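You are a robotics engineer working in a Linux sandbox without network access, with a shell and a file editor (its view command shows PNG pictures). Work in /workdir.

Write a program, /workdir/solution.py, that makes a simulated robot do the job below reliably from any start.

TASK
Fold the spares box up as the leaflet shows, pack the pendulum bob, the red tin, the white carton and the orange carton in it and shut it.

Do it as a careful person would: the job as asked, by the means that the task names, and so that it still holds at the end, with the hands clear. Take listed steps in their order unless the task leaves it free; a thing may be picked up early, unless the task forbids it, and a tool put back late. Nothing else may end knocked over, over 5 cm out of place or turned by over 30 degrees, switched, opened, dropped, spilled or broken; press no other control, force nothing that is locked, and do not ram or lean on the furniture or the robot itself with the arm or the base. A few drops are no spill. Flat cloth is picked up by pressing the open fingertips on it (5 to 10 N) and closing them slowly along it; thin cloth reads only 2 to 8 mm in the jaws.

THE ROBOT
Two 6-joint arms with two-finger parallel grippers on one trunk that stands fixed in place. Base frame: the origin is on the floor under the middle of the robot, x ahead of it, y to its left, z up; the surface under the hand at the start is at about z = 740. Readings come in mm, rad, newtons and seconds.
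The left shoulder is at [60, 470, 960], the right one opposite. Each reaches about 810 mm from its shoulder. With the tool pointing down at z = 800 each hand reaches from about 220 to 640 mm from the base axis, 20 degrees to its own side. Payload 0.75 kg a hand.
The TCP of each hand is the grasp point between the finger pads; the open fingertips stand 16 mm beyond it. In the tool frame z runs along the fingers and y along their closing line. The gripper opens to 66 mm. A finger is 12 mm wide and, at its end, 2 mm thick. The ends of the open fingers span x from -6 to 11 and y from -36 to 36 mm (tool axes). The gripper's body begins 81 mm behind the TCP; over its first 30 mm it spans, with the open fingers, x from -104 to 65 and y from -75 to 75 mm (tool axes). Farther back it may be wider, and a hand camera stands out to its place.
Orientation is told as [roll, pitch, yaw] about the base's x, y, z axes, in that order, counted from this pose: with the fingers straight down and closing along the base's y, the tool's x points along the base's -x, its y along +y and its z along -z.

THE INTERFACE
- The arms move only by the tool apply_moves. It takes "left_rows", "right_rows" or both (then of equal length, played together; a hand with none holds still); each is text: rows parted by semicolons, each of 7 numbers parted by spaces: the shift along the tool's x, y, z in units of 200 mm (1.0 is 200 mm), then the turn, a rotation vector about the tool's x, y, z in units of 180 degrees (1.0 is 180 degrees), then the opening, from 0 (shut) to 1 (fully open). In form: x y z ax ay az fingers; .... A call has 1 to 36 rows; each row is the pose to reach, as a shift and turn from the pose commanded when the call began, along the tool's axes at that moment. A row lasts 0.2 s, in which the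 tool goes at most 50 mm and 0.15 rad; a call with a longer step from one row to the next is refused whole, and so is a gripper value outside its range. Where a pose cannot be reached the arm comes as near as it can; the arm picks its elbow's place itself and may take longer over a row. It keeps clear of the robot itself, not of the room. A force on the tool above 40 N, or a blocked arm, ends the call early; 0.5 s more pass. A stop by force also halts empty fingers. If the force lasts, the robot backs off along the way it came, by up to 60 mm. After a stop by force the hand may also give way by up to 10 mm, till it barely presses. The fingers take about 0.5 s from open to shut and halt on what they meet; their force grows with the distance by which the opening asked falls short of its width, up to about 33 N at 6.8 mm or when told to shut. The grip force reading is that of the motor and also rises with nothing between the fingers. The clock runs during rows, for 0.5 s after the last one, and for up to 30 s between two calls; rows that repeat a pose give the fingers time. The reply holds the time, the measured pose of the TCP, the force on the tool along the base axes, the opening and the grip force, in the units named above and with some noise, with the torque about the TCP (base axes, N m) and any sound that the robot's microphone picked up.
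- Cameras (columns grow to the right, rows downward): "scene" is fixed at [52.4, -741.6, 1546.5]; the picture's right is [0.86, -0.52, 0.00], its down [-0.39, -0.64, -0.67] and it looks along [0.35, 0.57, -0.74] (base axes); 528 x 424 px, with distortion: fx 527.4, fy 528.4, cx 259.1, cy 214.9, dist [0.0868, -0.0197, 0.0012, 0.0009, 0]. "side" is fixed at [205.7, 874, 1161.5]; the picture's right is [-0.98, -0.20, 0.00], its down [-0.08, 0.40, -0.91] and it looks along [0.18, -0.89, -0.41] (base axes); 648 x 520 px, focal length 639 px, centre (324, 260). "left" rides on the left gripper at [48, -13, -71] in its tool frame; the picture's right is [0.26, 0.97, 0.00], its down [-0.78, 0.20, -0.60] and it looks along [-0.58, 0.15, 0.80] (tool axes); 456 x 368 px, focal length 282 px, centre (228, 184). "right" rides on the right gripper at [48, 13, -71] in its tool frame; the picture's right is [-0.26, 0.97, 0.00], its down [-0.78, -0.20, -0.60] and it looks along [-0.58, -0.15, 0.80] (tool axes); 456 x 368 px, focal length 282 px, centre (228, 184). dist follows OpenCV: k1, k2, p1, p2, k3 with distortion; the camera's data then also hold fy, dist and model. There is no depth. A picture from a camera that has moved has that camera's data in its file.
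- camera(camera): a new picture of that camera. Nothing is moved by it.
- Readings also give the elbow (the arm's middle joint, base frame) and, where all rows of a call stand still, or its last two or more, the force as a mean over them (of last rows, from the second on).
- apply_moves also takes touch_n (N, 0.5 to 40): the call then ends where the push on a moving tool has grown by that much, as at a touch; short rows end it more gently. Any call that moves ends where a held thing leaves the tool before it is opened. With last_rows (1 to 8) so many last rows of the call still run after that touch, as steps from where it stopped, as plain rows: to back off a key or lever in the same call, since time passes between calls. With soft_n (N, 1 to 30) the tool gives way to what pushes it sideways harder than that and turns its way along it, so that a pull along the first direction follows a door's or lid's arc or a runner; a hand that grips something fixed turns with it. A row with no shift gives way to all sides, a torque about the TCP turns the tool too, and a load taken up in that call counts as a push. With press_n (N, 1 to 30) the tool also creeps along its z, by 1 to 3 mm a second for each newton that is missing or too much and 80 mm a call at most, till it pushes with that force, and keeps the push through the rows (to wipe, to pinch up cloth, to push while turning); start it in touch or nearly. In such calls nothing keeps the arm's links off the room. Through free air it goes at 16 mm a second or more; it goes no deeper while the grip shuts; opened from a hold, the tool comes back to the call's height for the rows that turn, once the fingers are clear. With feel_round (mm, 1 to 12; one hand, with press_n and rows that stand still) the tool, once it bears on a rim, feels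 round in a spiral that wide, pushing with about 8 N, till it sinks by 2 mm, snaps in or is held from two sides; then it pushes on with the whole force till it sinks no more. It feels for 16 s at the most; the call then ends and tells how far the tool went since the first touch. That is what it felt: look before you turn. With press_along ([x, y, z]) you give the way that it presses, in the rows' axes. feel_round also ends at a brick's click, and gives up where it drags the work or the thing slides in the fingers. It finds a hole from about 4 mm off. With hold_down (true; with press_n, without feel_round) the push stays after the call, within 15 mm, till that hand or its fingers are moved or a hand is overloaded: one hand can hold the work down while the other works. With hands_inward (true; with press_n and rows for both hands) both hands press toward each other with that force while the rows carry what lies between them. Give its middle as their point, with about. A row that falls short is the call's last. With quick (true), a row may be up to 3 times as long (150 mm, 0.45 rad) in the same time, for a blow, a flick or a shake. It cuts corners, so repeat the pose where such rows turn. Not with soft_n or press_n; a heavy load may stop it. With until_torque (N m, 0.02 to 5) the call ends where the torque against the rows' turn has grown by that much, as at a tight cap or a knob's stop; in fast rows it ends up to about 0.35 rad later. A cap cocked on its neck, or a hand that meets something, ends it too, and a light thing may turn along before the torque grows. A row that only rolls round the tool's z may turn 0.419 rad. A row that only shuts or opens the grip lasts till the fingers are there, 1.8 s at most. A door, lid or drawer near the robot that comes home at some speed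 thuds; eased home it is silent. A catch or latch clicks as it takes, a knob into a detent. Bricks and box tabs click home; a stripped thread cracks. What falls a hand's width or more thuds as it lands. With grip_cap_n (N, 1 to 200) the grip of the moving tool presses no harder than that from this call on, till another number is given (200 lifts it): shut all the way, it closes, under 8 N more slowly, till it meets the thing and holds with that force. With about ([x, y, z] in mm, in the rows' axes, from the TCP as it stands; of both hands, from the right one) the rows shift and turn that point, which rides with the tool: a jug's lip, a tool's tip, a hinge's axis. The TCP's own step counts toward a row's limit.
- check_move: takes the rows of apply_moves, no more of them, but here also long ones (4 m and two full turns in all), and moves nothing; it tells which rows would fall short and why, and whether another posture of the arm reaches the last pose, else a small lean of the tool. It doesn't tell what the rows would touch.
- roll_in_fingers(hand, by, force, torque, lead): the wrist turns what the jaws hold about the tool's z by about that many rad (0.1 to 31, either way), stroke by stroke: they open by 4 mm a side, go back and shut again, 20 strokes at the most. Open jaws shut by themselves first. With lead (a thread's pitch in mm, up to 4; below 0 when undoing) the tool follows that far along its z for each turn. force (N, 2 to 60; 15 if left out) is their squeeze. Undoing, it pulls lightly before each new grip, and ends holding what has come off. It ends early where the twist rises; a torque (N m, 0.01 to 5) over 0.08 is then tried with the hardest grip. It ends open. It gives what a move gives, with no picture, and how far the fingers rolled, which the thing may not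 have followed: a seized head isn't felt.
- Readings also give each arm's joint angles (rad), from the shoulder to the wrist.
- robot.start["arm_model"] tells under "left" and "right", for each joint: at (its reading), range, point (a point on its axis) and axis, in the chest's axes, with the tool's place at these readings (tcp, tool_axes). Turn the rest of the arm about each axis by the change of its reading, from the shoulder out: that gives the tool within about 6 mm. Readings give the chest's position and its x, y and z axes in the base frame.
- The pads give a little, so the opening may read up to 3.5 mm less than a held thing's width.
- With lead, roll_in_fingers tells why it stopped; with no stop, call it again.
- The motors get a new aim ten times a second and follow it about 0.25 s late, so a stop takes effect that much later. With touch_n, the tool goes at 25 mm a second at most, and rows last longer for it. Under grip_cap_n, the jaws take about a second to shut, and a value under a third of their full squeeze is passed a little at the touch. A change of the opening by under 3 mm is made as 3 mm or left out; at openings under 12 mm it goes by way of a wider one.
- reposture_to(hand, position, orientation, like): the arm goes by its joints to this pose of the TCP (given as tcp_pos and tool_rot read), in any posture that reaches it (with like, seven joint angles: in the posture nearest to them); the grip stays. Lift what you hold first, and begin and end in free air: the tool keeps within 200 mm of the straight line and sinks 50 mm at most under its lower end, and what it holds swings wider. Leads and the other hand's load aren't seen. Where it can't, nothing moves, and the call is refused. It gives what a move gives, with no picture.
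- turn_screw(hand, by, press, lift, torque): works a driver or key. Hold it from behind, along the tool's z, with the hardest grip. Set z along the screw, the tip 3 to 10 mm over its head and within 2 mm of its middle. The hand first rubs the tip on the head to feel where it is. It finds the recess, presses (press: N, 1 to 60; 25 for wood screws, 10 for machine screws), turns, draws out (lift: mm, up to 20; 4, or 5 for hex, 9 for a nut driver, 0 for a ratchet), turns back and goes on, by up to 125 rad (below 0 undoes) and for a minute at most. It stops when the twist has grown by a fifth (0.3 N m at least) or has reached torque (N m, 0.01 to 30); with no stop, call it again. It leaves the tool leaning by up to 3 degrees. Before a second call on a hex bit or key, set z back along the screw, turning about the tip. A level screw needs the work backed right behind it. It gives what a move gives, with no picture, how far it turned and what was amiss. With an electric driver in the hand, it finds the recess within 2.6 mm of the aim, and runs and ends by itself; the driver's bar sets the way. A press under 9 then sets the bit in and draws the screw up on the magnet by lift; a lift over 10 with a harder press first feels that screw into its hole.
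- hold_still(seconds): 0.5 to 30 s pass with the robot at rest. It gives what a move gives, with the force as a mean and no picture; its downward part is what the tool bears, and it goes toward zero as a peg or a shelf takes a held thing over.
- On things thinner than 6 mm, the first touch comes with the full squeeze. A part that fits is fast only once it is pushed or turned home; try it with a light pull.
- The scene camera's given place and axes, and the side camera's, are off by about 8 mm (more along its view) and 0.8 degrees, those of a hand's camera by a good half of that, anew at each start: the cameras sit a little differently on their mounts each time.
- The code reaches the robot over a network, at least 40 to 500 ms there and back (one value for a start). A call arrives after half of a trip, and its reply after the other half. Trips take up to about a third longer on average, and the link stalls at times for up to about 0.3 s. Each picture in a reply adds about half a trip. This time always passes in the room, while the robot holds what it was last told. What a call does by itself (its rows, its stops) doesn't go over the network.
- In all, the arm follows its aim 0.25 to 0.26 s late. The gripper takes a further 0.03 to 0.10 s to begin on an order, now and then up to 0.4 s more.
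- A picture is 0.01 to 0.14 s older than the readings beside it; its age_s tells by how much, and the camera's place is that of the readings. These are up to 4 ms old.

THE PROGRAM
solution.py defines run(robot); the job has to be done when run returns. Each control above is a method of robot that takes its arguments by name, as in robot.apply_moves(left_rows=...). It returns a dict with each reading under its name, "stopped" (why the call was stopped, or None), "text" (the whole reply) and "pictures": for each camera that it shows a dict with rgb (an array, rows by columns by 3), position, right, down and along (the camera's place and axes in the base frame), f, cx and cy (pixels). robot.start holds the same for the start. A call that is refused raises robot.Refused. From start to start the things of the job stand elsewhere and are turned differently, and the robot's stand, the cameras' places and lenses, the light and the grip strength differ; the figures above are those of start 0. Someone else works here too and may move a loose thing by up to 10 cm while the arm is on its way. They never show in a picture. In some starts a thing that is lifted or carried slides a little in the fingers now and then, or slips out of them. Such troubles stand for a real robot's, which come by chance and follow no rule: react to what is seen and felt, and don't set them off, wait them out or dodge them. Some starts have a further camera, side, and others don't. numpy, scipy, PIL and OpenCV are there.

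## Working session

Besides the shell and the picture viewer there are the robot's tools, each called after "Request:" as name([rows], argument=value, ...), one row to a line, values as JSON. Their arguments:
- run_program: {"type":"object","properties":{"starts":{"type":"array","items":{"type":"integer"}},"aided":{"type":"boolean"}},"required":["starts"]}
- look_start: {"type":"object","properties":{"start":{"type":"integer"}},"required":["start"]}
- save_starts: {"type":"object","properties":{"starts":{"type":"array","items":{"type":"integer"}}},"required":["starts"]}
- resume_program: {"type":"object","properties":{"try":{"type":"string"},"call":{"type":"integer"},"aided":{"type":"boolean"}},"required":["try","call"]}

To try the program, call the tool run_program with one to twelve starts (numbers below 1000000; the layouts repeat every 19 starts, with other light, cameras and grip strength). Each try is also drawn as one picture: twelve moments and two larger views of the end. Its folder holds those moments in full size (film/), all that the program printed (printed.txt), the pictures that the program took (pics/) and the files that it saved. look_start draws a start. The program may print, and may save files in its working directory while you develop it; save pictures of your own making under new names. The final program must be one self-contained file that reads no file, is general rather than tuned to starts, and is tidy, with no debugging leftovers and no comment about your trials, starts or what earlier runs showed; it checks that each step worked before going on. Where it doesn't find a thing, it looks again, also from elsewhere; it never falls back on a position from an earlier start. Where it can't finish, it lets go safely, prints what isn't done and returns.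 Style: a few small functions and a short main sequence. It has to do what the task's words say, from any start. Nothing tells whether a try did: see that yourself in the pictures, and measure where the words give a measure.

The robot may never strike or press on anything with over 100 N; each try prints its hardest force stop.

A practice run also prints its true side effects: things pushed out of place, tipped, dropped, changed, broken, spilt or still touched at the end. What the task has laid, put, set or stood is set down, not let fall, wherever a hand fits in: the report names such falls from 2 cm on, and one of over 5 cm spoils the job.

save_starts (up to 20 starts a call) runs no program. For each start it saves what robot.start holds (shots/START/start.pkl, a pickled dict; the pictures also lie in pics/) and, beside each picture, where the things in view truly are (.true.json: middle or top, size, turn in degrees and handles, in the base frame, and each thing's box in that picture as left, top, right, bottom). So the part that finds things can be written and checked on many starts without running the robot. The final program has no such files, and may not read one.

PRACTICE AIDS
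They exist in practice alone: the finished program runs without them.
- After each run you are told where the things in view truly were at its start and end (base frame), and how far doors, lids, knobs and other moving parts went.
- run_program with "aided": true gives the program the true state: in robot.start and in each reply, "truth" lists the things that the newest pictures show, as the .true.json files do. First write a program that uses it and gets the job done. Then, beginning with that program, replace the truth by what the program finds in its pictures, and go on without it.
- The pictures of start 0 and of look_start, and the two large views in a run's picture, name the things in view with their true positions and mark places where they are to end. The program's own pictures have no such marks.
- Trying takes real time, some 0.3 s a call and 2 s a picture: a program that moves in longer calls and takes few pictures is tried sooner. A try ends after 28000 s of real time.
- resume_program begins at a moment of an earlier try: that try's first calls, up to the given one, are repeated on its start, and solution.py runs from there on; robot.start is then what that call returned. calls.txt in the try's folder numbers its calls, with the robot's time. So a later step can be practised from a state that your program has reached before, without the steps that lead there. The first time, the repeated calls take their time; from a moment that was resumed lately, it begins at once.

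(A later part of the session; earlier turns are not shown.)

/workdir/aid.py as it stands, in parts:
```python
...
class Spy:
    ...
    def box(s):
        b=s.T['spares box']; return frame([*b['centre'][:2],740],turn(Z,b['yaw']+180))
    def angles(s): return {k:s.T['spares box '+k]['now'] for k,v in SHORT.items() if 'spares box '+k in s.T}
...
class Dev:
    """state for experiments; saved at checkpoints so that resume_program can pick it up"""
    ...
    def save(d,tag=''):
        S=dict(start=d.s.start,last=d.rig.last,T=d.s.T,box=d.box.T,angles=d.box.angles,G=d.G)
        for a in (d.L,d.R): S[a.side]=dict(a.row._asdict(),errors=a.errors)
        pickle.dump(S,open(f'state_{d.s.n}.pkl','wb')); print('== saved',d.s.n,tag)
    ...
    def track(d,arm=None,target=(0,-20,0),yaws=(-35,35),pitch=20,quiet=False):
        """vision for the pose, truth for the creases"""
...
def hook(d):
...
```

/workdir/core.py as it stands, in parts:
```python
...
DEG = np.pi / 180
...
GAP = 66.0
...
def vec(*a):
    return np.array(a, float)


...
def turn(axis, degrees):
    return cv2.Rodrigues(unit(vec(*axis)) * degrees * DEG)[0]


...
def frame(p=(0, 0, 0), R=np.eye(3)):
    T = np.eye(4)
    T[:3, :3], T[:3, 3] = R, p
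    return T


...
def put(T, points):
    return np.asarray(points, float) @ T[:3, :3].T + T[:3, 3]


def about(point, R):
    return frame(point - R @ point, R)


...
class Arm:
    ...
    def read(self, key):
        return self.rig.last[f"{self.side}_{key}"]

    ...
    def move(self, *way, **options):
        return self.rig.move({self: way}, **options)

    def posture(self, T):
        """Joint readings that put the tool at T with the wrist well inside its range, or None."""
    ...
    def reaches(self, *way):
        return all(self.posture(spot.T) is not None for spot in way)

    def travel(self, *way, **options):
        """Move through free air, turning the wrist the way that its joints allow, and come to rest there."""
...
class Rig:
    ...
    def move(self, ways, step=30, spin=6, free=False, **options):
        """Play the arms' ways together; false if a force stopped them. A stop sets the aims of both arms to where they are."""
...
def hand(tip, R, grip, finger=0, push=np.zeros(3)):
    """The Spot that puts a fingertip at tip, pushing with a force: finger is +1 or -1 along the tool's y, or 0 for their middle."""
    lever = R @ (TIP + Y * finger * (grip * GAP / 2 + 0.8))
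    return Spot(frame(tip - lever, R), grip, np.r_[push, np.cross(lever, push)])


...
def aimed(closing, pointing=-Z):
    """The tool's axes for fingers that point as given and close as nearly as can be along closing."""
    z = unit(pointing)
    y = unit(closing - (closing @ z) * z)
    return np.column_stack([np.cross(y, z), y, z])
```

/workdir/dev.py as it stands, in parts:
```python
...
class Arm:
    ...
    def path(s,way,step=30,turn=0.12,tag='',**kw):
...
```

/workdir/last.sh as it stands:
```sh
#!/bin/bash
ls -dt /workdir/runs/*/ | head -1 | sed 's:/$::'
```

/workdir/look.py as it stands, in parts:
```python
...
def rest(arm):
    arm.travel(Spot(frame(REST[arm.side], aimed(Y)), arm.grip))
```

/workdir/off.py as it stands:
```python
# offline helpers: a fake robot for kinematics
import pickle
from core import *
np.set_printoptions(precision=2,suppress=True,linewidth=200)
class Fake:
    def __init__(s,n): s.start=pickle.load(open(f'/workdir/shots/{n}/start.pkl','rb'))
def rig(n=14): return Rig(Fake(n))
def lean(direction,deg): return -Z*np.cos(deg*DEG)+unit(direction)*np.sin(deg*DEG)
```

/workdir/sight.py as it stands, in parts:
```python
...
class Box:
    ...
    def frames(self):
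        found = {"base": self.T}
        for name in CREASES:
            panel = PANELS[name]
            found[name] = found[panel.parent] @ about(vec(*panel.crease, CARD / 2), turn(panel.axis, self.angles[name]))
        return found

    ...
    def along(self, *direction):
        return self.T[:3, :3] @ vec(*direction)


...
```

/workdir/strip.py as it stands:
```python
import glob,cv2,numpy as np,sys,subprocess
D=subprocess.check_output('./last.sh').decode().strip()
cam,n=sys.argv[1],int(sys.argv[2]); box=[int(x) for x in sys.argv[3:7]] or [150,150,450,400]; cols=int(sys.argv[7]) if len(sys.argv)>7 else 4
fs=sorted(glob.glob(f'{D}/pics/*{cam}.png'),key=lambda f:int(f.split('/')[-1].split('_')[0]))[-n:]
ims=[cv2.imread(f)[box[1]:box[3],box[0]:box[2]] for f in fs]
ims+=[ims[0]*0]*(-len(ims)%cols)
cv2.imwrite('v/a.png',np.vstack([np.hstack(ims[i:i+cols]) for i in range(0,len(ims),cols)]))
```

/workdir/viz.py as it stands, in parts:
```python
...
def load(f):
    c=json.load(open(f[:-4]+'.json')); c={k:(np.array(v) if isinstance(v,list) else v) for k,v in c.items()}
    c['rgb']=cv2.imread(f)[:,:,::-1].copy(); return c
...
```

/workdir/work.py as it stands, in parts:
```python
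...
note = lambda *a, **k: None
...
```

View /workdir/v/a.png

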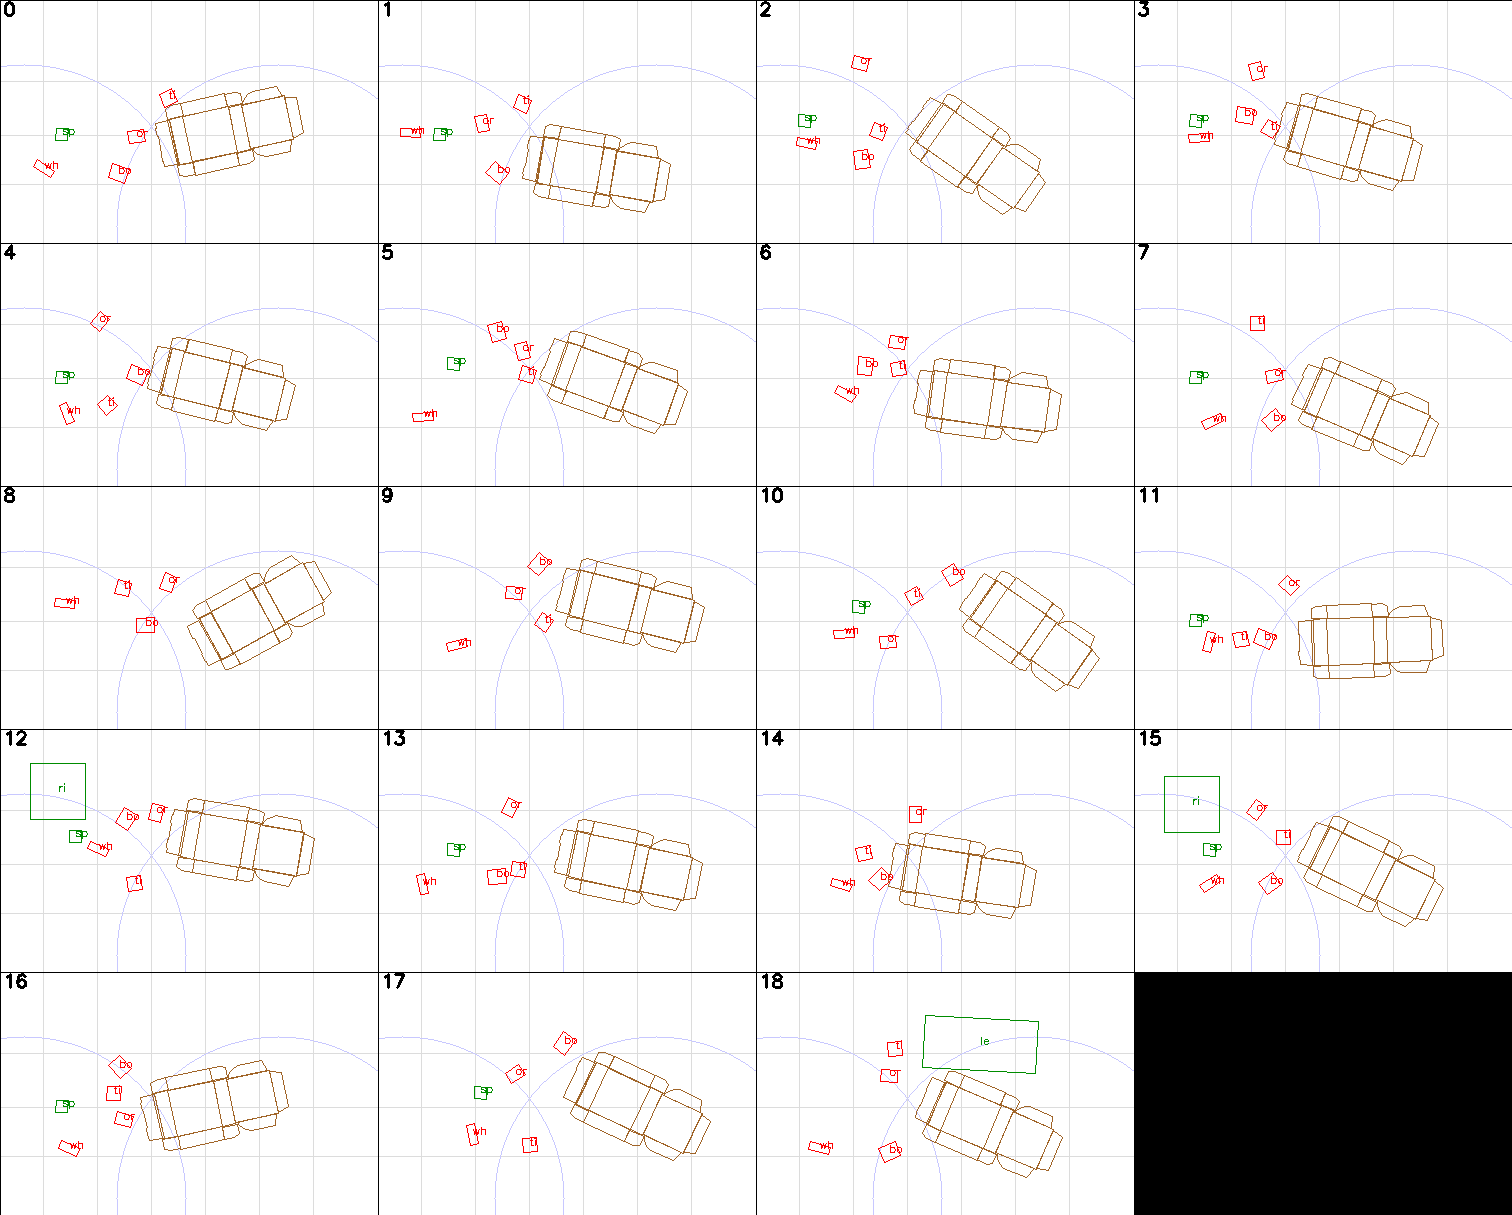

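```bash
cd /workdir; python3 - <<'E'
import json,glob
T={}
for f in glob.glob('shots/14/pics/*.true.json'):
    for t in json.load(open(f))['things']: T[t['name']]=t
for k,t in T.items(): print({a:b for a,b in t.items() if a not in('box',)})
E
```

```text
{'name': 'spares box', 'centre': [365.0, -130.0, 741.0], 'size': [173.0, 173.0, 3.0], 'yaw': 171.0, 'tilt': 0, 'foot_top_z': [740.0, 743.0]}
{'name': 'pendulum bob', 'centre': [343.0, 99.0, 749.0], 'size': [55.0, 66.0, 18.0], 'yaw': -134.0, 'tilt': 0, 'foot_top_z': [740.0, 758.0]}
{'name': 'spares box inside', 'top': [365.0, -131.0, 743.0], 'size': [146.0, 136.0], 'yaw': 171.0}
{'name': 'red tin', 'centre': [439.0, 160.0, 749.0], 'size': [52.0, 52.0, 19.0], 'yaw': 12.0, 'tilt': 0, 'foot_top_z': [740.0, 759.0]}
{'name': 'white carton', 'centre': [322.0, 244.0, 749.0], 'size': [75.0, 30.0, 19.0], 'yaw': 73.0, 'tilt': 0, 'foot_top_z': [740.0, 759.0]}
{'name': 'orange carton', 'centre': [583.0, -30.0, 750.0], 'size': [60.0, 45.0, 20.0], 'yaw': -1.0, 'tilt': 0, 'foot_top_z': [740.0, 760.0]}
{'name': 'spares box right side', 'centre': [255.0, -112.0, 741.0], 'moves': 'turns', 'axis': [0.16, 0.99, 0.0], 'pivot': [280.0, -116.0, 741.0], 'now': 0.0, 'shut_open': [90.0, 0.0]}
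{'name': 'spares box back wall', 'centre': [348.0, -240.0, 741.0], 'moves': 'turns', 'axis': [-0.99, 0.16, 0.0], 'pivot': [352.0, -215.0, 741.0], 'now': -0.0, 'shut_open': [90.0, 0.0]}
{'name': 'spares box front wall', 'centre': [382.0, -20.0, 741.0], 'moves': 'turns', 'axis': [0.99, -0.16, 0.0], 'pivot': [379.0, -44.0, 741.0], 'now': -0.0, 'shut_open': [90.0, 0.0]}
{'name': 'spares box right back ear', 'centre': [238.0, -222.0, 741.0], 'handles': [[239.0, -243.0, 741.0]], 'moves': 'turns', 'axis': [-0.99, 0.16, 0.0], 'pivot': [242.0, -195.0, 741.0], 'now': 0.0, 'shut_open': [90.0, 0.0]}
{'name': 'spares box left side', 'centre': [475.0, -147.0, 741.0], 'moves': 'turns', 'axis': [-0.16, -0.99, 0.0], 'pivot': [451.0, -143.0, 741.0], 'now': 0.0, 'shut_open': [90.0, 0.0]}
{'name': 'spares box right front ear', 'centre': [273.0, -1.0, 741.0], 'handles': [[281.0, 20.0, 741.0]], 'moves': 'turns', 'axis': [0.99, -0.16, 0.0], 'pivot': [268.0, -30.0, 741.0], 'now': -0.0, 'shut_open': [90.0, 0.0]}
{'name': 'spares box wall top', 'centre': [387.0, 8.0, 741.0], 'moves': 'turns', 'axis': [0.99, -0.16, 0.0], 'pivot': [386.0, 4.0, 741.0], 'now': -0.0, 'shut_open': [90.0, 0.0]}
{'name': 'spares box left back ear', 'centre': [458.0, -256.0, 741.0], 'handles': [[445.0, -276.0, 741.0]], 'moves': 'turns', 'axis': [-0.99, 0.16, 0.0], 'pivot': [463.0, -229.0, 741.0], 'now': 0.0, 'shut_open': [90.0, 0.0]}
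{'name': 'spares box inner wall', 'centre': [391.0, 35.0, 741.0], 'handles': [[394.0, 51.0, 741.0]], 'moves': 'turns', 'axis': [0.99, -0.16, 0.0], 'pivot': [387.0, 11.0, 741.0], 'now': 0.0, 'shut_open': [90.0, 0.0]}
{'name': 'spares box left front ear', 'centre': [492.0, -36.0, 741.0], 'handles': [[486.0, -12.0, 741.0]], 'moves': 'turns', 'axis': [0.99, -0.16, 0.0], 'pivot': [489.0, -65.0, 741.0], 'now': -0.0, 'shut_open': [90.0, 0.0]}
```

```bash
cd /workdir; cat >> work.py <<'E'


class Hold:
    """A hand that holds the box by its front wall."""

    def __init__(self, arm, box, u=0, aside=20):
        v = box.along(0, 1, 0)
        self.arm, self.box, self.u = arm, box, u
        self.R = min((aimed(sign * v, turn(v, -aside) @ -Z) for sign in (1, -1)), key=lambda R: twist_of(arm, hand(box.at(u, 83, 12), R, 0.5)))
        arm.travel(self.spot(0.55, 85))
        arm.move(self.spot(0.55), self.spot(0.55), *[self.spot(0)] * 4, step=16)

    def spot(self, grip=0, lift=0, tilt=0, pivot=(0, 0, 0), push=(0, 0, 0)):
        spot = hand(self.box.at(self.u, 83, 12 + lift), self.R, grip, 0, self.box.along(*push))
        return spot._replace(T=about(self.box.at(*pivot), turn(self.box.along(1, 0, 0), tilt)) @ spot.T)

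    def leave(self):
        self.arm.move(*[self.spot(0.55)] * 3, self.spot(0.55, 85), step=20, free=True)


def twist_of(arm, spot):
    q = arm.posture(spot.T)
    return 9 if q is None else abs(q[5])
E
cat > solution.py <<'E'
import sys; sys.path.insert(0,'/workdir')
from aid import *
from work import *
import work
@guard
def run(s):
    d=Dev(s,('066_start14',441)); R,L=d.R,d.L; hook(d); s.hide=('RF','LF','RS','LS'); n=work.note
    rest(R); d.cam='scene'
    h=Hold(L,d.box); n('hold','grip')
    for t in (15,30,45,60,75):
        L.move(h.spot(tilt=t,pivot=(0,-86.5,0)),spin=4); n('tilt',t)
    L.move(*[h.spot(tilt=t,pivot=(0,-86.5,0)) for t in (60,45,30,15,0)],spin=5); n('tilt',0)
    h.leave(); rest(L); d.track(target=(0,-100,0)); d.save()
E
```

```text
(no output)
```

Request:
resume_program(try="066_start14", call=441, aided=true)

```text
start 14: the program ran to its end; ended at 797 s after 4 calls; force stops 0; side effects: wp front is still touched; wp inner is still touched; picture: runs/067_start14/film.png
truly, at the start (base frame, mm): spares box middle [365.0, -130.0, 741.0], turned 171.0 degrees; pendulum bob middle [343.0, 99.0, 749.0], turned -134.0 degrees; spares box inside top [365.0, -131.0, 743.0], turned 171.0 degrees; red tin middle [439.0, 160.0, 749.0], turned 12.0 degrees; white carton middle [322.0, 244.0, 749.0], turned 73.0 degrees; orange carton middle [583.0, -30.0, 750.0], turned -1.0 degrees; spares box right side middle [255.0, -112.0, 741.0], turned to 0.0 degrees (shut 90.0, open 0.0); spares box back wall middle [348.0, -240.0, 741.0], turned to -0.0 degrees (shut 90.0, open 0.0); spares box front wall middle [382.0, -20.0, 741.0], turned to -0.0 degrees (shut 90.0, open 0.0); spares box right back ear middle [238.0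, -222.0, 741.0], turned to 0.0 degrees (shut 90.0, open 0.0); spares box left side middle [475.0, -147.0, 741.0], turned to 0.0 degrees (shut 90.0, open 0.0); spares box right front ear middle [273.0, -1.0, 741.0], turned to -0.0 degrees (shut 90.0, open 0.0); spares box wall top middle [387.0, 8.0, 741.0], turned to -0.0 degrees (shut 90.0, open 0.0); spares box left back ear middle [458.0, -256.0, 741.0], turned to 0.0 degrees (shut 90.0, open 0.0); spares box inner wall middle [391.0, 35.0, 741.0], turned to 0.0 degrees (shut 90.0, open 0.0); spares box left front ear middle [492.0, -36.0, 741.0], turned to -0.0 degrees (shut 90.0, open 0.0)
truly, at the end (base frame, mm): spares box middle [388.0, -101.0, 742.0], turned -177.0 degrees; pendulum bob middle [343.0, 110.0, 749.0], turned -132.0 degrees; spares box inside top [388.0, -102.0, 743.0], turned -177.0 degrees; red tin middle [439.0, 160.0, 749.0], turned 12.0 degrees; white carton middle [322.0, 244.0, 749.0], turned 73.0 degrees; orange carton middle [583.0, -30.0, 750.0], turned -1.0 degrees; spares box inner wall middle [384.0, -20.0, 767.0], turned to 99.0 degrees (shut 90.0, open 0.0); spares box front wall middle [384.0, -14.0, 766.0], turned to 89.6 degrees (shut 90.0, open 0.0); spares box wall top middle [384.0, -17.0, 791.0], turned to 81.5 degrees (shut 90.0, open 0.0); spares box left side middle [475.0, -97.0, 766.0], turned to 88.7 degrees (shut 90.0, open 0.0); spares box right side middle [301.0, -105.0, 766.0], turned to 88.7 degrees (shut 90.0, open 0.0); spares box left back ear middle [452.0, -185.0, 767.0], turned to 81.1 degrees (shut 90.0, open 0.0); spares box right back ear middle [332.0, -193.0, 767.0], turned to 76.8 degrees (shut 90.0, open 0.0); spares box back wall middle [393.0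, -212.0, 741.0], turned to 0.0 degrees (shut 90.0, open 0.0); spares box lid flap middle [402.0, -419.0, 742.0], turned to -0.0 degrees (shut 90.0, open 0.0); spares box right lid wing middle [297.0, -325.0, 742.0], turned to 0.6 degrees (shut 90.0, open 0.0)
truly, parts that move: spares box right side turns from 90 (shut) to 0 (open) degrees: 0 at the start, 0 to 88.7 on the way, 88.7 at the end; spares box back wall turns from 90 (shut) to 0 (open) degrees: -0 at the start, -0 to 0.3 on the way, 0 at the end; spares box front wall turns from 90 (shut) to 0 (open) degrees: -0 at the start, -0 to 89.6 on the way, 89.6 at the end; spares box right back ear turns from 90 (shut) to 0 (open) degrees: 0 at the start, 0 to 146.3 on the way, 76.8 at the end; spares box left side turns from 90 (shut) to 0 (open) degrees: 0 at the start, 0 to 88.7 on the way, 88.7 at the end; spares box right front ear turns from 90 (shut) to 0 (open) degrees: -0 at the start, -0 to -0 on the way, -0 at the end; spares box wall top turns from 90 (shut) to 0 (open) degrees: -0 at the start, -0 to 81.5 on the way, 81.5 at the end; spares box left back ear turns from 90 (shut) to 0 (open) degrees: 0 at the start, 0 to 81.1 on the way, 81.1 at the end
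```

```bash
cd /workdir; cat $(./last.sh)/log.txt; python3 strip.py scene 8 100 60 500 424
```

```text
445 hold grip [ 3.  91.1 11.9] [ 3.1 81.4 11.9] [-2  3  3] [6 3 0] g 8.1 33.7 box 388 -101 3 | F=89.6 T=81.5 I=99.0 RB=76.8 LB=81.1 
Traceback (most recent call last):
  File "/workdir/aid.py", line 36, in run
    try: f(Spy(robot))
         ~^^^^^^^^^^^^
  File "solution.py", line 11, in run
    L.move(h.spot(tilt=t,pivot=(0,-86.5,0)),spin=4); n('tilt',t)
    ~~~~~~^^^^^^^^^^^^^^^^^^^^^^^^^^^^^^^^^^^^^^^^^
  File "/workdir/core.py", line 178, in move
    return self.rig.move({self: way}, **options)
           ~~~~~~~~~~~~~^^^^^^^^^^^^^^^^^^^^^^^^
  File "/workdir/core.py", line 225, in move
    plans = {arm: arm.plan(way, step, spin, 50 if free else 4) for arm, way in ways.items()}
                  ~~~~~~~~^^^^^^^^^^^^^^^^^^^^^^^^^^^^^^^^^^^^
  File "/workdir/core.py", line 157, in plan
    raise Stuck(f"the {self.side} hand cannot reach {goal.T[:3, 3].round()}")
core.Stuck: the left hand cannot reach [377. -36. 811.]
```

```bash
cd /workdir; cat > solution.py <<'E'
import sys; sys.path.insert(0,'/workdir')
from aid import *
from work import *
import work
@guard
def run(s):
    d=Dev(s,('066_start14',441)); R,L=d.R,d.L; hook(d); s.hide=('RF','LF','RS','LS'); n=work.note
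    rest(R); d.cam='scene'
    h=Hold(L,d.box); n('hold','grip')
    d.box.T=frame((0,55,0))@d.box.T
    L.move(h.spot(),step=10); n('hold','drag')
    def sp(t):
        a=h.spot(tilt=t,pivot=(0,-86.5,0)); a.T[1,3]=h.spot().T[1,3]-t*0.6; return a
    for t in (15,30,45,60,75):
        L.move(sp(t),spin=4); n('tilt',t)
    L.move(*[sp(t) for t in (60,45,30,15,0)],spin=5); n('tilt',0)
    h.leave(); rest(L); d.track(target=(0,-100,0)); d.save()
E
```

```text
(no output)
```

Request:
resume_program(try="066_start14", call=441, aided=true)

```text
start 14: the program ran to its end; ended at 801 s after 8 calls; force stops 0; side effects: wp front is still touched; wp inner is still touched; picture: runs/068_start14/film.png
truly, at the start (base frame, mm): spares box middle [365.0, -130.0, 741.0], turned 171.0 degrees; pendulum bob middle [343.0, 99.0, 749.0], turned -134.0 degrees; spares box inside top [365.0, -131.0, 743.0], turned 171.0 degrees; red tin middle [439.0, 160.0, 749.0], turned 12.0 degrees; white carton middle [322.0, 244.0, 749.0], turned 73.0 degrees; orange carton middle [583.0, -30.0, 750.0], turned -1.0 degrees; spares box right side middle [255.0, -112.0, 741.0], turned to 0.0 degrees (shut 90.0, open 0.0); spares box back wall middle [348.0, -240.0, 741.0], turned to -0.0 degrees (shut 90.0, open 0.0); spares box front wall middle [382.0, -20.0, 741.0], turned to -0.0 degrees (shut 90.0, open 0.0); spares box right back ear middle [238.0, -222.0, 741.0], turned to 0.0 degrees (shut 90.0, open 0.0); spares box left side middle [475.0, -147.0, 741.0], turned to 0.0 degrees (shut 90.0, open 0.0); spares box right front ear middle [273.0, -1.0, 741.0], turned to -0.0 degrees (shut 90.0, open 0.0); spares box wall top middle [387.0, 8.0, 741.0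], turned to -0.0 degrees (shut 90.0, open 0.0); spares box left back ear middle [458.0, -256.0, 741.0], turned to 0.0 degrees (shut 90.0, open 0.0); spares box inner wall middle [391.0, 35.0, 741.0], turned to 0.0 degrees (shut 90.0, open 0.0); spares box left front ear middle [492.0, -36.0, 741.0], turned to -0.0 degrees (shut 90.0, open 0.0)
truly, at the end (base frame, mm): spares box middle [387.0, -49.0, 768.0], turned -177.0 degrees; pendulum bob middle [343.0, 110.0, 749.0], turned -132.0 degrees; spares box inside top [387.0, -51.0, 769.0], turned -177.0 degrees; red tin middle [439.0, 160.0, 749.0], turned 12.0 degrees; white carton middle [322.0, 244.0, 749.0], turned 73.0 degrees; orange carton middle [583.0, -30.0, 750.0], turned -1.0 degrees; spares box front wall middle [383.0, 29.0, 813.0], turned to 89.8 degrees (shut 90.0, open 0.0); spares box wall top middle [384.0, 19.0, 837.0], turned to 81.5 degrees (shut 90.0, open 0.0); spares box left side middle [474.0, -51.0, 792.0], turned to 88.8 degrees (shut 90.0, open 0.0); spares box right side middle [300.0, -59.0, 792.0], turned to 88.7 degrees (shut 90.0, open 0.0); spares box left back ear middle [451.0, -137.0, 771.0], turned to 81.1 degrees (shut 90.0, open 0.0); spares box right back ear middle [331.0, -145.0, 771.0], turned to 76.8 degrees (shut 90.0, open 0.0); spares box back wall middle [392.0, -158.0, 744.0], turned to 7.8 degrees (shut 90.0, open 0.0); spares box lid flap middle [401.0, -365.0, 742.0], turned to 0.3 degrees (shut 90.0, open 0.0); spares box right lid wing middle [296.0, -271.0, 742.0], turned to 0.6 degrees (shut 90.0, open 0.0); spares box lid middle [397.0, -263.0, 742.0], turned to 6.3 degrees (shut 90.0, open 0.0)
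truly, parts that move: spares box right side turns from 90 (shut) to 0 (open) degrees: 0 at the start, 0 to 88.7 on the way, 88.7 at the end; spares box back wall turns from 90 (shut) to 0 (open) degrees: -0 at the start, -0 to 7.8 on the way, 7.8 at the end; spares box front wall turns from 90 (shut) to 0 (open) degrees: -0 at the start, -0 to 89.8 on the way, 89.8 at the end; spares box right back ear turns from 90 (shut) to 0 (open) degrees: 0 at the start, 0 to 77 on the way, 76.8 at the end; spares box left side turns from 90 (shut) to 0 (open) degrees: 0 at the start, 0 to 88.8 on the way, 88.8 at the end; spares box right front ear turns from 90 (shut) to 0 (open) degrees: -0 at the start, -0 to -0 on the way, -0 at the end; spares box wall top turns from 90 (shut) to 0 (open) degrees: -0 at the start, -0 to 81.5 on the way, 81.5 at the end; spares box left back ear turns from 90 (shut) to 0 (open) degrees: 0 at the start, 0 to 81.1 on the way, 81.1 at the end
```

```bash
cd /workdir; cat $(./last.sh)/log.txt; python3 strip.py scene 8 100 60 500 424
```

```text
445 hold grip [ 3.  91.1  8.8] [ 3.  81.4  8.8] [ 2 -8  4] [8 3 0] g 8.1 32.9 box 388 -101 2 | F=89.6 T=81.4 I=99.1 RB=76.8 LB=81.1 
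447 hold drag [ 2.6 90.2 10.3] [ 2.6 80.5 10.3] [  8 -17  -7] [7 1 0] g 8.1 33.2 box 386 -46 2 | F=89.6 T=81.4 I=99.1 RB=76.8 LB=81.1 
449 tilt 15 [ 1.8 83.3 57.2] [ 1.8 73.9 54.7] [-8 17  2] [ 6  2 -1] g 8.1 32.8 box 387 -49 3 t14 z768 | F=89.7 T=81.5 I=99.0 RB=76.8 LB=81.1 B=7.8 
Traceback (most recent call last):
  File "/workdir/aid.py", line 36, in run
    try: f(Spy(robot))
         ~^^^^^^^^^^^^
  File "solution.py", line 15, in run
    L.move(sp(t),spin=4); n('tilt',t)
    ~~~~~~^^^^^^^^^^^^^^
  File "/workdir/core.py", line 178, in move
    return self.rig.move({self: way}, **options)
           ~~~~~~~~~~~~~^^^^^^^^^^^^^^^^^^^^^^^^
  File "/workdir/core.py", line 225, in move
    plans = {arm: arm.plan(way, step, spin, 50 if free else 4) for arm, way in ways.items()}
                  ~~~~~~~~^^^^^^^^^^^^^^^^^^^^^^^^^^^^^^^^^^^^
  File "/workdir/core.py", line 157, in plan
    raise Stuck(f"the {self.side} hand cannot reach {goal.T[:3, 3].round()}")
core.Stuck: the left hand cannot reach [378.  14. 849.]
```

View /workdir/v/a.png

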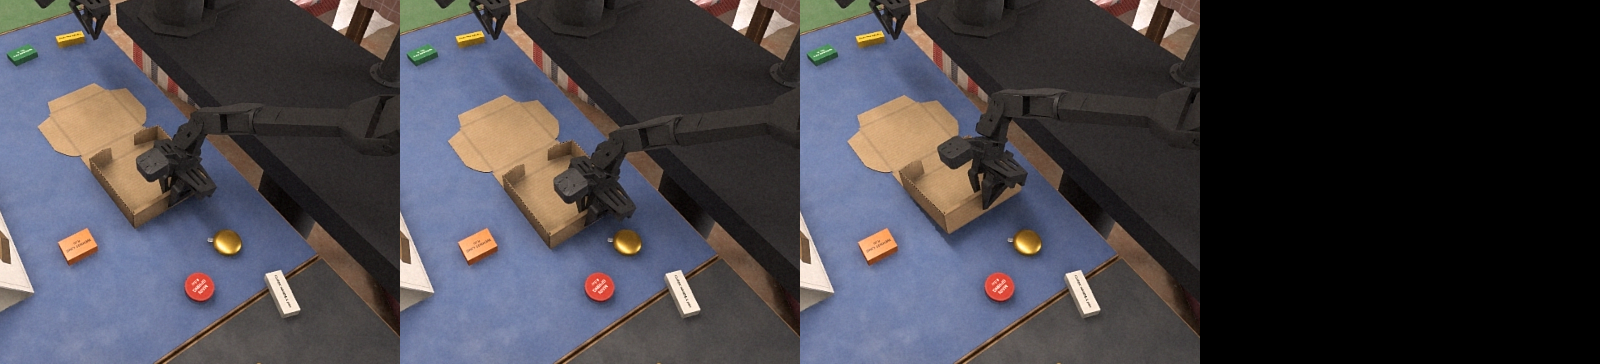

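```bash
cd /workdir; cat > solution.py <<'E'
import sys; sys.path.insert(0,'/workdir')
from aid import *
from work import *
import work
@guard
def run(s):
    d=Dev(s,('066_start14',441)); R,L=d.R,d.L; hook(d); s.hide=('RF','LF','RS','LS'); n=work.note
    d.cam='scene'; d.arm=R
    h=Hold(R,d.box,aside=10); n('hold','grip')
    def sp(t):
        a=h.spot(tilt=t,pivot=(0,-86.5,0)); return a
    for t in (15,30,45,60,75,90):
        R.move(sp(t),spin=4); n('tilt',t)
    R.move(*[sp(t) for t in (75,60,45,30,15,0)],spin=5); n('tilt',0)
    h.leave(); rest(R); n('x',0); d.save()
E
```

```text
(no output)
```

Request:
resume_program(try="066_start14", call=441, aided=true)

```text
start 14: the program ran to its end; ended at 816 s after 20 calls; force stops 0; side effects: none; picture: runs/069_start14/film.png
truly, at the start (base frame, mm): spares box middle [365.0, -130.0, 741.0], turned 171.0 degrees; pendulum bob middle [343.0, 99.0, 749.0], turned -134.0 degrees; spares box inside top [365.0, -131.0, 743.0], turned 171.0 degrees; red tin middle [439.0, 160.0, 749.0], turned 12.0 degrees; white carton middle [322.0, 244.0, 749.0], turned 73.0 degrees; orange carton middle [583.0, -30.0, 750.0], turned -1.0 degrees; spares box right side middle [255.0, -112.0, 741.0], turned to 0.0 degrees (shut 90.0, open 0.0); spares box back wall middle [348.0, -240.0, 741.0], turned to -0.0 degrees (shut 90.0, open 0.0); spares box front wall middle [382.0, -20.0, 741.0], turned to -0.0 degrees (shut 90.0, open 0.0); spares box right back ear middle [238.0, -222.0, 741.0], turned to 0.0 degrees (shut 90.0, open 0.0); spares box left side middle [475.0, -147.0, 741.0], turned to 0.0 degrees (shut 90.0, open 0.0); spares box right front ear middle [273.0, -1.0, 741.0], turned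 to -0.0 degrees (shut 90.0, open 0.0); spares box wall top middle [387.0, 8.0, 741.0], turned to -0.0 degrees (shut 90.0, open 0.0); spares box left back ear middle [458.0, -256.0, 741.0], turned to 0.0 degrees (shut 90.0, open 0.0); spares box inner wall middle [391.0, 35.0, 741.0], turned to 0.0 degrees (shut 90.0, open 0.0); spares box left front ear middle [492.0, -36.0, 741.0], turned to -0.0 degrees (shut 90.0, open 0.0)
truly, at the end (base frame, mm): spares box middle [387.0, -105.0, 741.0], turned -177.0 degrees; pendulum bob middle [343.0, 110.0, 749.0], turned -132.0 degrees; spares box inside top [387.0, -107.0, 743.0], turned -177.0 degrees; red tin middle [439.0, 160.0, 749.0], turned 12.0 degrees; white carton middle [322.0, 244.0, 749.0], turned 73.0 degrees; orange carton middle [583.0, -30.0, 750.0], turned -1.0 degrees; spares box lid flap middle [400.0, -382.0, 873.0], turned to 0.4 degrees (shut 90.0, open 0.0); spares box right lid wing middle [295.0, -308.0, 815.0], turned to 0.6 degrees (shut 90.0, open 0.0); spares box lid middle [396.0, -301.0, 813.0], turned to 9.6 degrees (shut 90.0, open 0.0); spares box left lid wing middle [497.0, -298.0, 815.0], turned to 0.6 degrees (shut 90.0, open 0.0); pendulum spider middle [452.0, 330.0, 765.0], turned -92.0 degrees; spares box back wall middle [392.0, -214.0, 753.0], turned to 27.1 degrees (shut 90.0, open 0.0); spares box right back ear middle [331.0, -195.0, 767.0], turned to 82.1 degrees (shut 90.0, open 0.0); spares box left back ear middle [451.0, -189.0, 767.0], turned to 82.4 degrees (shut 90.0, open 0.0); yellow carton middle [310.0, -635.0, 750.0], turned -10.0 degrees; green carton middle [450.0, -640.0, 749.0], turned 7.0 degrees
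truly, parts that move: spares box right side turns from 90 (shut) to 0 (open) degrees: 0 at the start, 0 to 88.9 on the way, 88.8 at the end; spares box back wall turns from 90 (shut) to 0 (open) degrees: -0 at the start, -0 to 85.5 on the way, 27.1 at the end; spares box front wall turns from 90 (shut) to 0 (open) degrees: -0 at the start, -0 to 90.6 on the way, 89.5 at the end; spares box right back ear turns from 90 (shut) to 0 (open) degrees: 0 at the start, 0 to 89.2 on the way, 82.1 at the end; spares box left side turns from 90 (shut) to 0 (open) degrees: 0 at the start, 0 to 89 on the way, 88.9 at the end; spares box right front ear turns from 90 (shut) to 0 (open) degrees: -0 at the start, -0 to -0 on the way, -0 at the end; spares box wall top turns from 90 (shut) to 0 (open) degrees: -0 at the start, -0 to 83.7 on the way, 80.5 at the end; spares box left back ear turns from 90 (shut) to 0 (open) degrees: 0 at the start, 0 to 89.2 on the way, 82.4 at the end
```

```bash
cd /workdir; cat $(./last.sh)/log.txt; python3 strip.py scene 9 100 0 500 360 3
```

```text
444 hold grip [ 0.5 85.8 10. ] [ 0.5 76.1 10. ] [ 6 -5 -2] [-3 -6  3] g 8.1 32.8 box 388 -107 2 | F=89.6 T=81.6 I=99.0 RB=76.9 LB=81.1 
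446 tilt 15 [ 0.1 77.5 55.3] [ 0.2 68.1 52.8] [ 5 -4 -2] [10 14 -5] g 8.1 33.4 box 388 -111 3 t13 z767 | F=90.4 T=82.0 I=98.6 RB=76.8 LB=81.1 B=8.1 LID=5.3 
448 tilt 30 [ 0.6 58.8 98.2] [ 0.7 50.2 93.2] [ 5 -4 -2] [10 11 -4] g 8.4 32.8 box 388 -121 3 t27 z790 | F=90.5 T=82.9 I=97.7 RB=76.7 LB=81.1 B=15.6 LID=11.3 
450 tilt 45 [  1.   29.3 135. ] [  1.1  21.7 127.3] [ 5 -3 -2] [ 8  8 -2] g 9.2 32.9 box 390 -141 3 t38 z812 | F=90.5 T=83.7 I=96.9 RB=77.3 LB=81.1 B=17.5 LID=20.7 
452 tilt 60 [  2.6  -5.4 172.5] [  2.8 -11.2 161.9] [ 4 -4 -2] [5 5 9] g 10.5 32.5 box 390 -160 3 t52 z834 | F=90.5 T=83.7 I=96.9 RB=78.8 LB=81.1 B=21.5 LID=30.4 
454 tilt 75 [  1.6 -47.6 186. ] [  1.7 -50.  175.4] [ 5 -4 -2] [1 2 6] g 9.2 31.4 box 390 -176 3 t72 z832 | F=90.4 T=81.7 I=98.8 RB=87.3 LB=87.3 B=62.5 LID=11.6 
456 tilt 90 [  2.3 -98.6 178.8] [  2.3 -98.5 168.8] [ 3 -3 -2] [0 0 6] g 8.4 32.6 box 391 -199 4 t88 z830 | F=90.4 T=81.2 I=99.3 RB=89.2 LB=89.2 B=85.5 LID=10.9 
458 tilt 0 [ 0.2 88.2 13.1] [ 0.2 78.5 13.1] [ 4 -3 -3] [ -9 -14   2] g 8.1 32.8 box 386 -105 3 t1 z744 | F=89.6 T=80.6 I=99.9 RB=82.4 LB=82.4 B=28.0 LID=9.7 
461 x 0 [ -54.9 -271.4  176.4] [ -56.2 -309.1  175.5] [ 2 -3 -3] [10  3 -2] g 36.2 0.0 box 387 -105 3 | F~89.5 T~80.5 I~98.5 RB=82.1 LB=82.4 B=27.1 LID=9.6 
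== saved 461 
```

View /workdir/v/a.png

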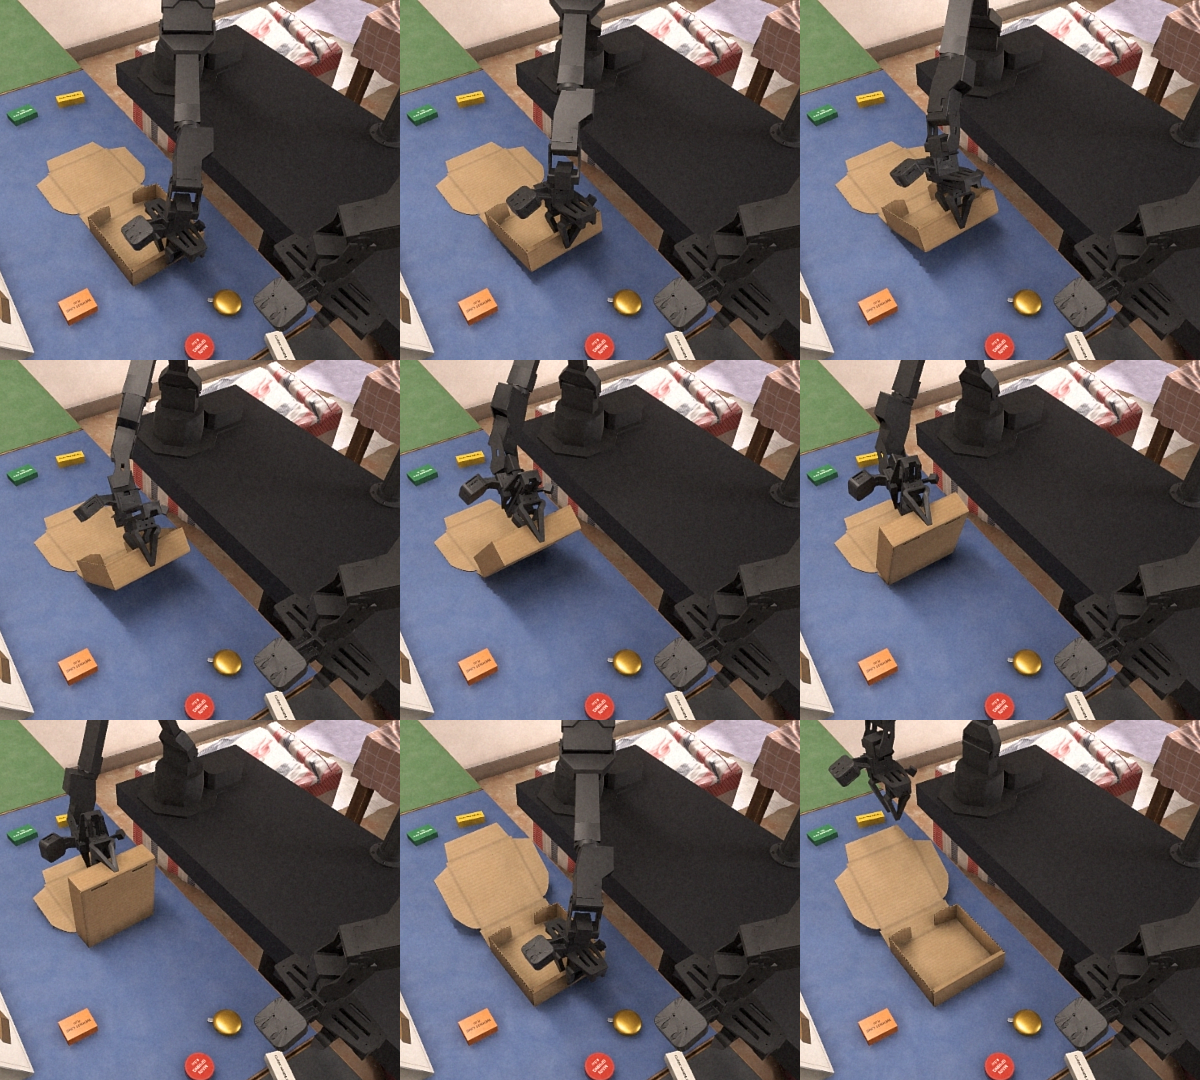

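```bash
cd /workdir
cat >> work.py <<'E'


def twist_wing(arm, box, name, goal=150, r=30, deep=14, slant=25, gap=0, hold=0):
    """Take a wing by its outer corner and twist it round."""
    u = np.sign(PANELS[name].crease[0])

    def spot(bend, width, back=0):
        T = Box(box.T, {**box.angles, name: bend}).frames()[name]
        pointing = T[:3, :3] @ vec(-u * np.sin(slant * DEG), np.cos(slant * DEG), 0)
        return hand(put(T, (u * (82 + r), -282 + deep, 1.5)) - back * pointing, aimed(sign * T[:3, 2], pointing), width / GAP)
    start = box.angles[name]
    for sign in (1, -1):
        way = [spot(bend, gap) for bend in np.linspace(start, goal, 24)]
        q = [arm.posture(s.T) for s in way[::4]]
        print(sign, [None if a is None else a.round(1).tolist() for a in q[::2]])
        if arm.reaches(spot(start, 36, 50), *way):
            break
    arm.travel(spot(start, 40, 50)._replace(T=frame(Z * 40) @ spot(start, 40, 50).T), spot(start, 40, 50))
    arm.move(spot(start, 40), *[spot(start, gap)] * 4, step=14)
    note(name, "grip")
    for k in range(0, 24, 4):
        arm.move(*way[k:k + 4], spin=7.5)
        note(name, f"bent")
    if hold:
        arm.rig.robot.hold_still(seconds=hold)
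    arm.move(*[spot(bend, gap) for bend in np.linspace(goal - 7, 88, 10)], *[spot(88, 24)] * 2, spin=7.5)
    note(name, "open")
    arm.move(spot(88, 24, 50), free=True)
    note(name, "off")
E
cat > solution.py <<'E'
import sys; sys.path.insert(0,'/workdir')
from aid import *
from work import *
import work
@guard
def run(s):
    d=Dev(s,('069_start14',461)); R,L=d.R,d.L; hook(d); s.hide=('RF','LF','RS','LS','F','T','I','RB','LB'); n=work.note
    d.cam='scene'; d.arm=R
    d.box=Box(d.G@s.box(),s.angles())
    h=Hold(L,d.box,aside=20); L.move(h.spot(push=(0,0,-8))); n('hold','grip')
    d.box=Box(d.G@s.box(),s.angles())
    twist_wing(R,d.box,'left lid wing',160); d.save()
    d.box=Box(d.G@s.box(),s.angles())
    twist_wing(R,d.box,'right lid wing',160); d.save()
E
python3 - <<'E'
import sys; sys.path.insert(0,'/workdir')
from off import *
import work
from work import *
r=rig(14); R=r.right
box=Box(frame((387,-105,740),turn(Z,3)),{'back wall':27,'lid':10})
for name in ('left lid wing','right lid wing'):
  u=np.sign(PANELS[name].crease[0])
  for B,LID in ((27,10),(45,20),(60,30)):
    box.angles.update({'back wall':B,'lid':LID})
    for slant in (0,25,45):
      for sign in (1,-1):
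        o=''
        for bend in range(0,161,20):
            T = Box(box.T, {**box.angles, name: bend}).frames()[name]
            pointing = T[:3, :3] @ vec(-u * np.sin(slant * DEG), np.cos(slant * DEG), 0)
            s=hand(put(T, (u * (82 + 30), -282 + 14, 1.5)), aimed(sign * T[:3, 2], pointing), 0)
            q=R.posture(s.T); o+=' --  ' if q is None else '%4.1f '%q[5]
        print(name[:1],B,LID,slant,sign,o)
E
```

```text
l 27 10 0 1 -0.6 -1.0 -1.3 -1.7 -2.0 -2.4 -2.8  --   --  
l 27 10 0 -1  --   2.2  1.8  1.5  1.1  0.7  0.4 -0.0 -0.4 
l 27 10 25 1 -0.4 -0.7 -1.0 -1.3 -1.6 -2.0 -2.5  --   --  
l 27 10 25 -1  --   2.4  2.2  1.8  1.5  1.1  0.7  0.0 -0.7 
l 27 10 45 1  --   --  -0.8 -1.1 -1.3 -1.5 -1.8  --   --  
l 27 10 45 -1  --   --   2.3  2.0  1.8  1.6  1.3  --  -1.4 
l 45 20 0 1 -0.0 -0.3 -0.7 -1.0 -1.3 -1.7 -2.1 -2.4 -2.8 
l 45 20 0 -1  --   --   2.5  2.1  1.8  1.4  1.1  0.7  0.3 
l 45 20 25 1  0.1 -0.2 -0.5 -0.7 -1.0 -1.3 -1.5 -1.9 -2.4 
l 45 20 25 -1  --   --   2.7  2.4  2.1  1.9  1.6  1.2  0.7 
l 45 20 45 1  --   --   --  -0.7 -0.9 -1.0 -1.1 -1.2 -1.1 
l 45 20 45 -1  --   --   --   2.4  2.2  2.1  2.0  1.9  2.0 
l 60 30 0 1  0.5  0.1 -0.2 -0.5 -0.8 -1.2 -1.5 -1.9 -2.2 
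l 60 30 0 -1 -2.7  --   --   2.6  2.3  2.0  1.6  1.3  0.9 
l 60 30 25 1  --   --   --   --  -0.8 -1.0 -1.3 -1.5 -1.8 
l 60 30 25 -1  --   --   --   --   2.4  2.1  1.9  1.6  1.3 
l 60 30 45 1  --   --   --   --   --  -1.0 -1.1 -1.2 -1.3 
l 60 30 45 -1  --   --   --   --   --   2.1  2.0  1.9  1.8 
r 27 10 0 1 -1.1 -0.7 -0.3  0.1  0.5  0.8  1.2  1.5  --  
r 27 10 0 -1  --   --   --   --  -2.7 -2.3 -2.0 -1.6 -1.3 
r 27 10 25 1 -1.6 -1.0 -0.2  0.5  1.0  1.4  1.7  1.9  2.2 
r 27 10 25 -1  --   --   --  -2.6 -2.1 -1.7 -1.4 -1.2 -0.9 
r 27 10 45 1  --   --   --   1.6  1.8  1.9  2.0  2.2  2.3 
r 27 10 45 -1  --   --   --  -1.5 -1.4 -1.2 -1.1 -1.0 -0.8 
r 45 20 0 1 -0.0  0.4  0.7  1.1  1.5  1.8  2.1  2.5  --  
r 45 20 0 -1  --  -2.8 -2.4 -2.0 -1.7 -1.3 -1.0 -0.7 -0.4 
r 45 20 25 1  0.3  1.2  1.6  1.9  2.1  2.3  2.5  2.7  --  
r 45 20 25 -1 -2.8 -1.9 -1.5 -1.2 -1.0 -0.8 -0.6 -0.4 -0.2 
r 45 20 45 1  2.7  2.4  2.3  2.4  2.4  2.5  2.6  2.8  --  
r 45 20 45 -1 -0.4 -0.7 -0.8 -0.8 -0.7 -0.6 -0.5 -0.4 -0.2 
r 60 30 0 1  0.8  1.1  1.5  1.9  2.2  2.5  2.8  --  -2.8 
r 60 30 0 -1 -2.3 -2.0 -1.6 -1.3 -0.9 -0.6 -0.3  0.0  0.3 
r 60 30 25 1  1.3  1.7  2.0  2.2  2.4  2.7  --   --  -2.9 
r 60 30 25 -1 -1.8 -1.5 -1.2 -0.9 -0.7 -0.5 -0.2  0.0  0.3 
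r 60 30 45 1  1.9  2.1  2.2  2.4  2.5  2.7  --   --  -2.9 
r 60 30 45 -1 -1.2 -1.0 -0.9 -0.8 -0.6 -0.5 -0.2  0.0  0.3 
```

```bash
cd /workdir; python3 - <<'E'
s=open('work.py').read()
s=s.replace("""        T = Box(box.T, {**box.angles, name: bend}).frames()[name]
        pointing = T[:3, :3] @ vec(-u""","""        rise = np.interp(bend, (0, 160), (0, up))
        T = Box(box.T, {**box.angles, name: bend, "back wall": box.angles["back wall"] + rise, "lid": box.angles["lid"] + rise * 0.7}).frames()[name]
        pointing = T[:3, :3] @ vec(-u""").replace("gap=0, hold=0):","gap=0, hold=0, up=0):")
open('work.py','w').write(s)
s=open('solution.py').read()
s=s.replace("'left lid wing',160)","'left lid wing',160,up=15)")
open('solution.py','w').write(s)
E
```

```text
(no output)
```

Request:
resume_program(try="069_start14", call=461, aided=true)

```text
start 14: the program ran to its end; ended at 866 s after 42 calls; force stops 0; side effects: wp front is still touched; wp inner is still touched; picture: runs/070_start14/film.png
truly, at the start (base frame, mm): spares box middle [365.0, -130.0, 741.0], turned 171.0 degrees; pendulum bob middle [343.0, 99.0, 749.0], turned -134.0 degrees; spares box inside top [365.0, -131.0, 743.0], turned 171.0 degrees; red tin middle [439.0, 160.0, 749.0], turned 12.0 degrees; white carton middle [322.0, 244.0, 749.0], turned 73.0 degrees; orange carton middle [583.0, -30.0, 750.0], turned -1.0 degrees; spares box right side middle [255.0, -112.0, 741.0], turned to 0.0 degrees (shut 90.0, open 0.0); spares box back wall middle [348.0, -240.0, 741.0], turned to -0.0 degrees (shut 90.0, open 0.0); spares box front wall middle [382.0, -20.0, 741.0], turned to -0.0 degrees (shut 90.0, open 0.0); spares box right back ear middle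 [238.0, -222.0, 741.0], turned to 0.0 degrees (shut 90.0, open 0.0); spares box left side middle [475.0, -147.0, 741.0], turned to 0.0 degrees (shut 90.0, open 0.0); spares box right front ear middle [273.0, -1.0, 741.0], turned to -0.0 degrees (shut 90.0, open 0.0); spares box wall top middle [387.0, 8.0, 741.0], turned to -0.0 degrees (shut 90.0, open 0.0); spares box left back ear middle [458.0, -256.0, 741.0], turned to 0.0 degrees (shut 90.0, open 0.0); spares box inner wall middle [391.0, 35.0, 741.0], turned to 0.0 degrees (shut 90.0, open 0.0); spares box left front ear middle [492.0, -36.0, 741.0], turned to -0.0 degrees (shut 90.0, open 0.0)
truly, at the end (base frame, mm): spares box middle [387.0, -100.0, 741.0], turned -177.0 degrees; pendulum bob middle [343.0, 110.0, 749.0], turned -132.0 degrees; red tin middle [439.0, 160.0, 749.0], turned 12.0 degrees; white carton middle [322.0, 244.0, 749.0], turned 73.0 degrees; orange carton middle [583.0, -30.0, 750.0], turned -1.0 degrees; spares box front wall middle [383.0, -14.0, 766.0], turned to 89.6 degrees (shut 90.0, open 0.0); spares box wall top middle [383.0, -17.0, 791.0], turned to 81.9 degrees (shut 90.0, open 0.0); spares box lid flap middle [401.0, -372.0, 880.0], turned to -5.8 degrees (shut 90.0, open 0.0); spares box right lid wing middle [311.0, -288.0, 833.0], turned to 80.3 degrees (shut 90.0, open 0.0); spares box right side middle [300.0, -105.0, 766.0], turned to 88.8 degrees (shut 90.0, open 0.0); spares box left side middle [474.0, -96.0, 766.0], turned to 88.8 degrees (shut 90.0, open 0.0); spares box lid middle [397.0, -293.0, 817.0], turned to 11.7 degrees (shut 90.0, open 0.0); spares box right back ear middle [332.0, -190.0, 767.0], turned to 82.3 degrees (shut 90.0, open 0.0);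 spares box left back ear middle [451.0, -184.0, 767.0], turned to 82.3 degrees (shut 90.0, open 0.0); spares box back wall middle [392.0, -209.0, 753.0], turned to 28.0 degrees (shut 90.0, open 0.0); spares box left lid wing middle [481.0, -279.0, 833.0], turned to 80.7 degrees (shut 90.0, open 0.0)
truly, parts that move: spares box right side turns from 90 (shut) to 0 (open) degrees: 0 at the start, 0 to 88.9 on the way, 88.8 at the end; spares box back wall turns from 90 (shut) to 0 (open) degrees: -0 at the start, -0 to 85.5 on the way, 28 at the end; spares box front wall turns from 90 (shut) to 0 (open) degrees: -0 at the start, -0 to 90.6 on the way, 89.6 at the end; spares box right back ear turns from 90 (shut) to 0 (open) degrees: 0 at the start, 0 to 89.2 on the way, 82.3 at the end; spares box left side turns from 90 (shut) to 0 (open) degrees: 0 at the start, 0 to 89 on the way, 88.8 at the end; spares box right front ear turns from 90 (shut) to 0 (open) degrees: -0 at the start, -0 to -0 on the way, -0 at the end; spares box wall top turns from 90 (shut) to 0 (open) degrees: -0 at the start, -0 to 83.7 on the way, 81.9 at the end; spares box left back ear turns from 90 (shut) to 0 (open) degrees: 0 at the start, 0 to 89.2 on the way, 82.3 at the end
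```

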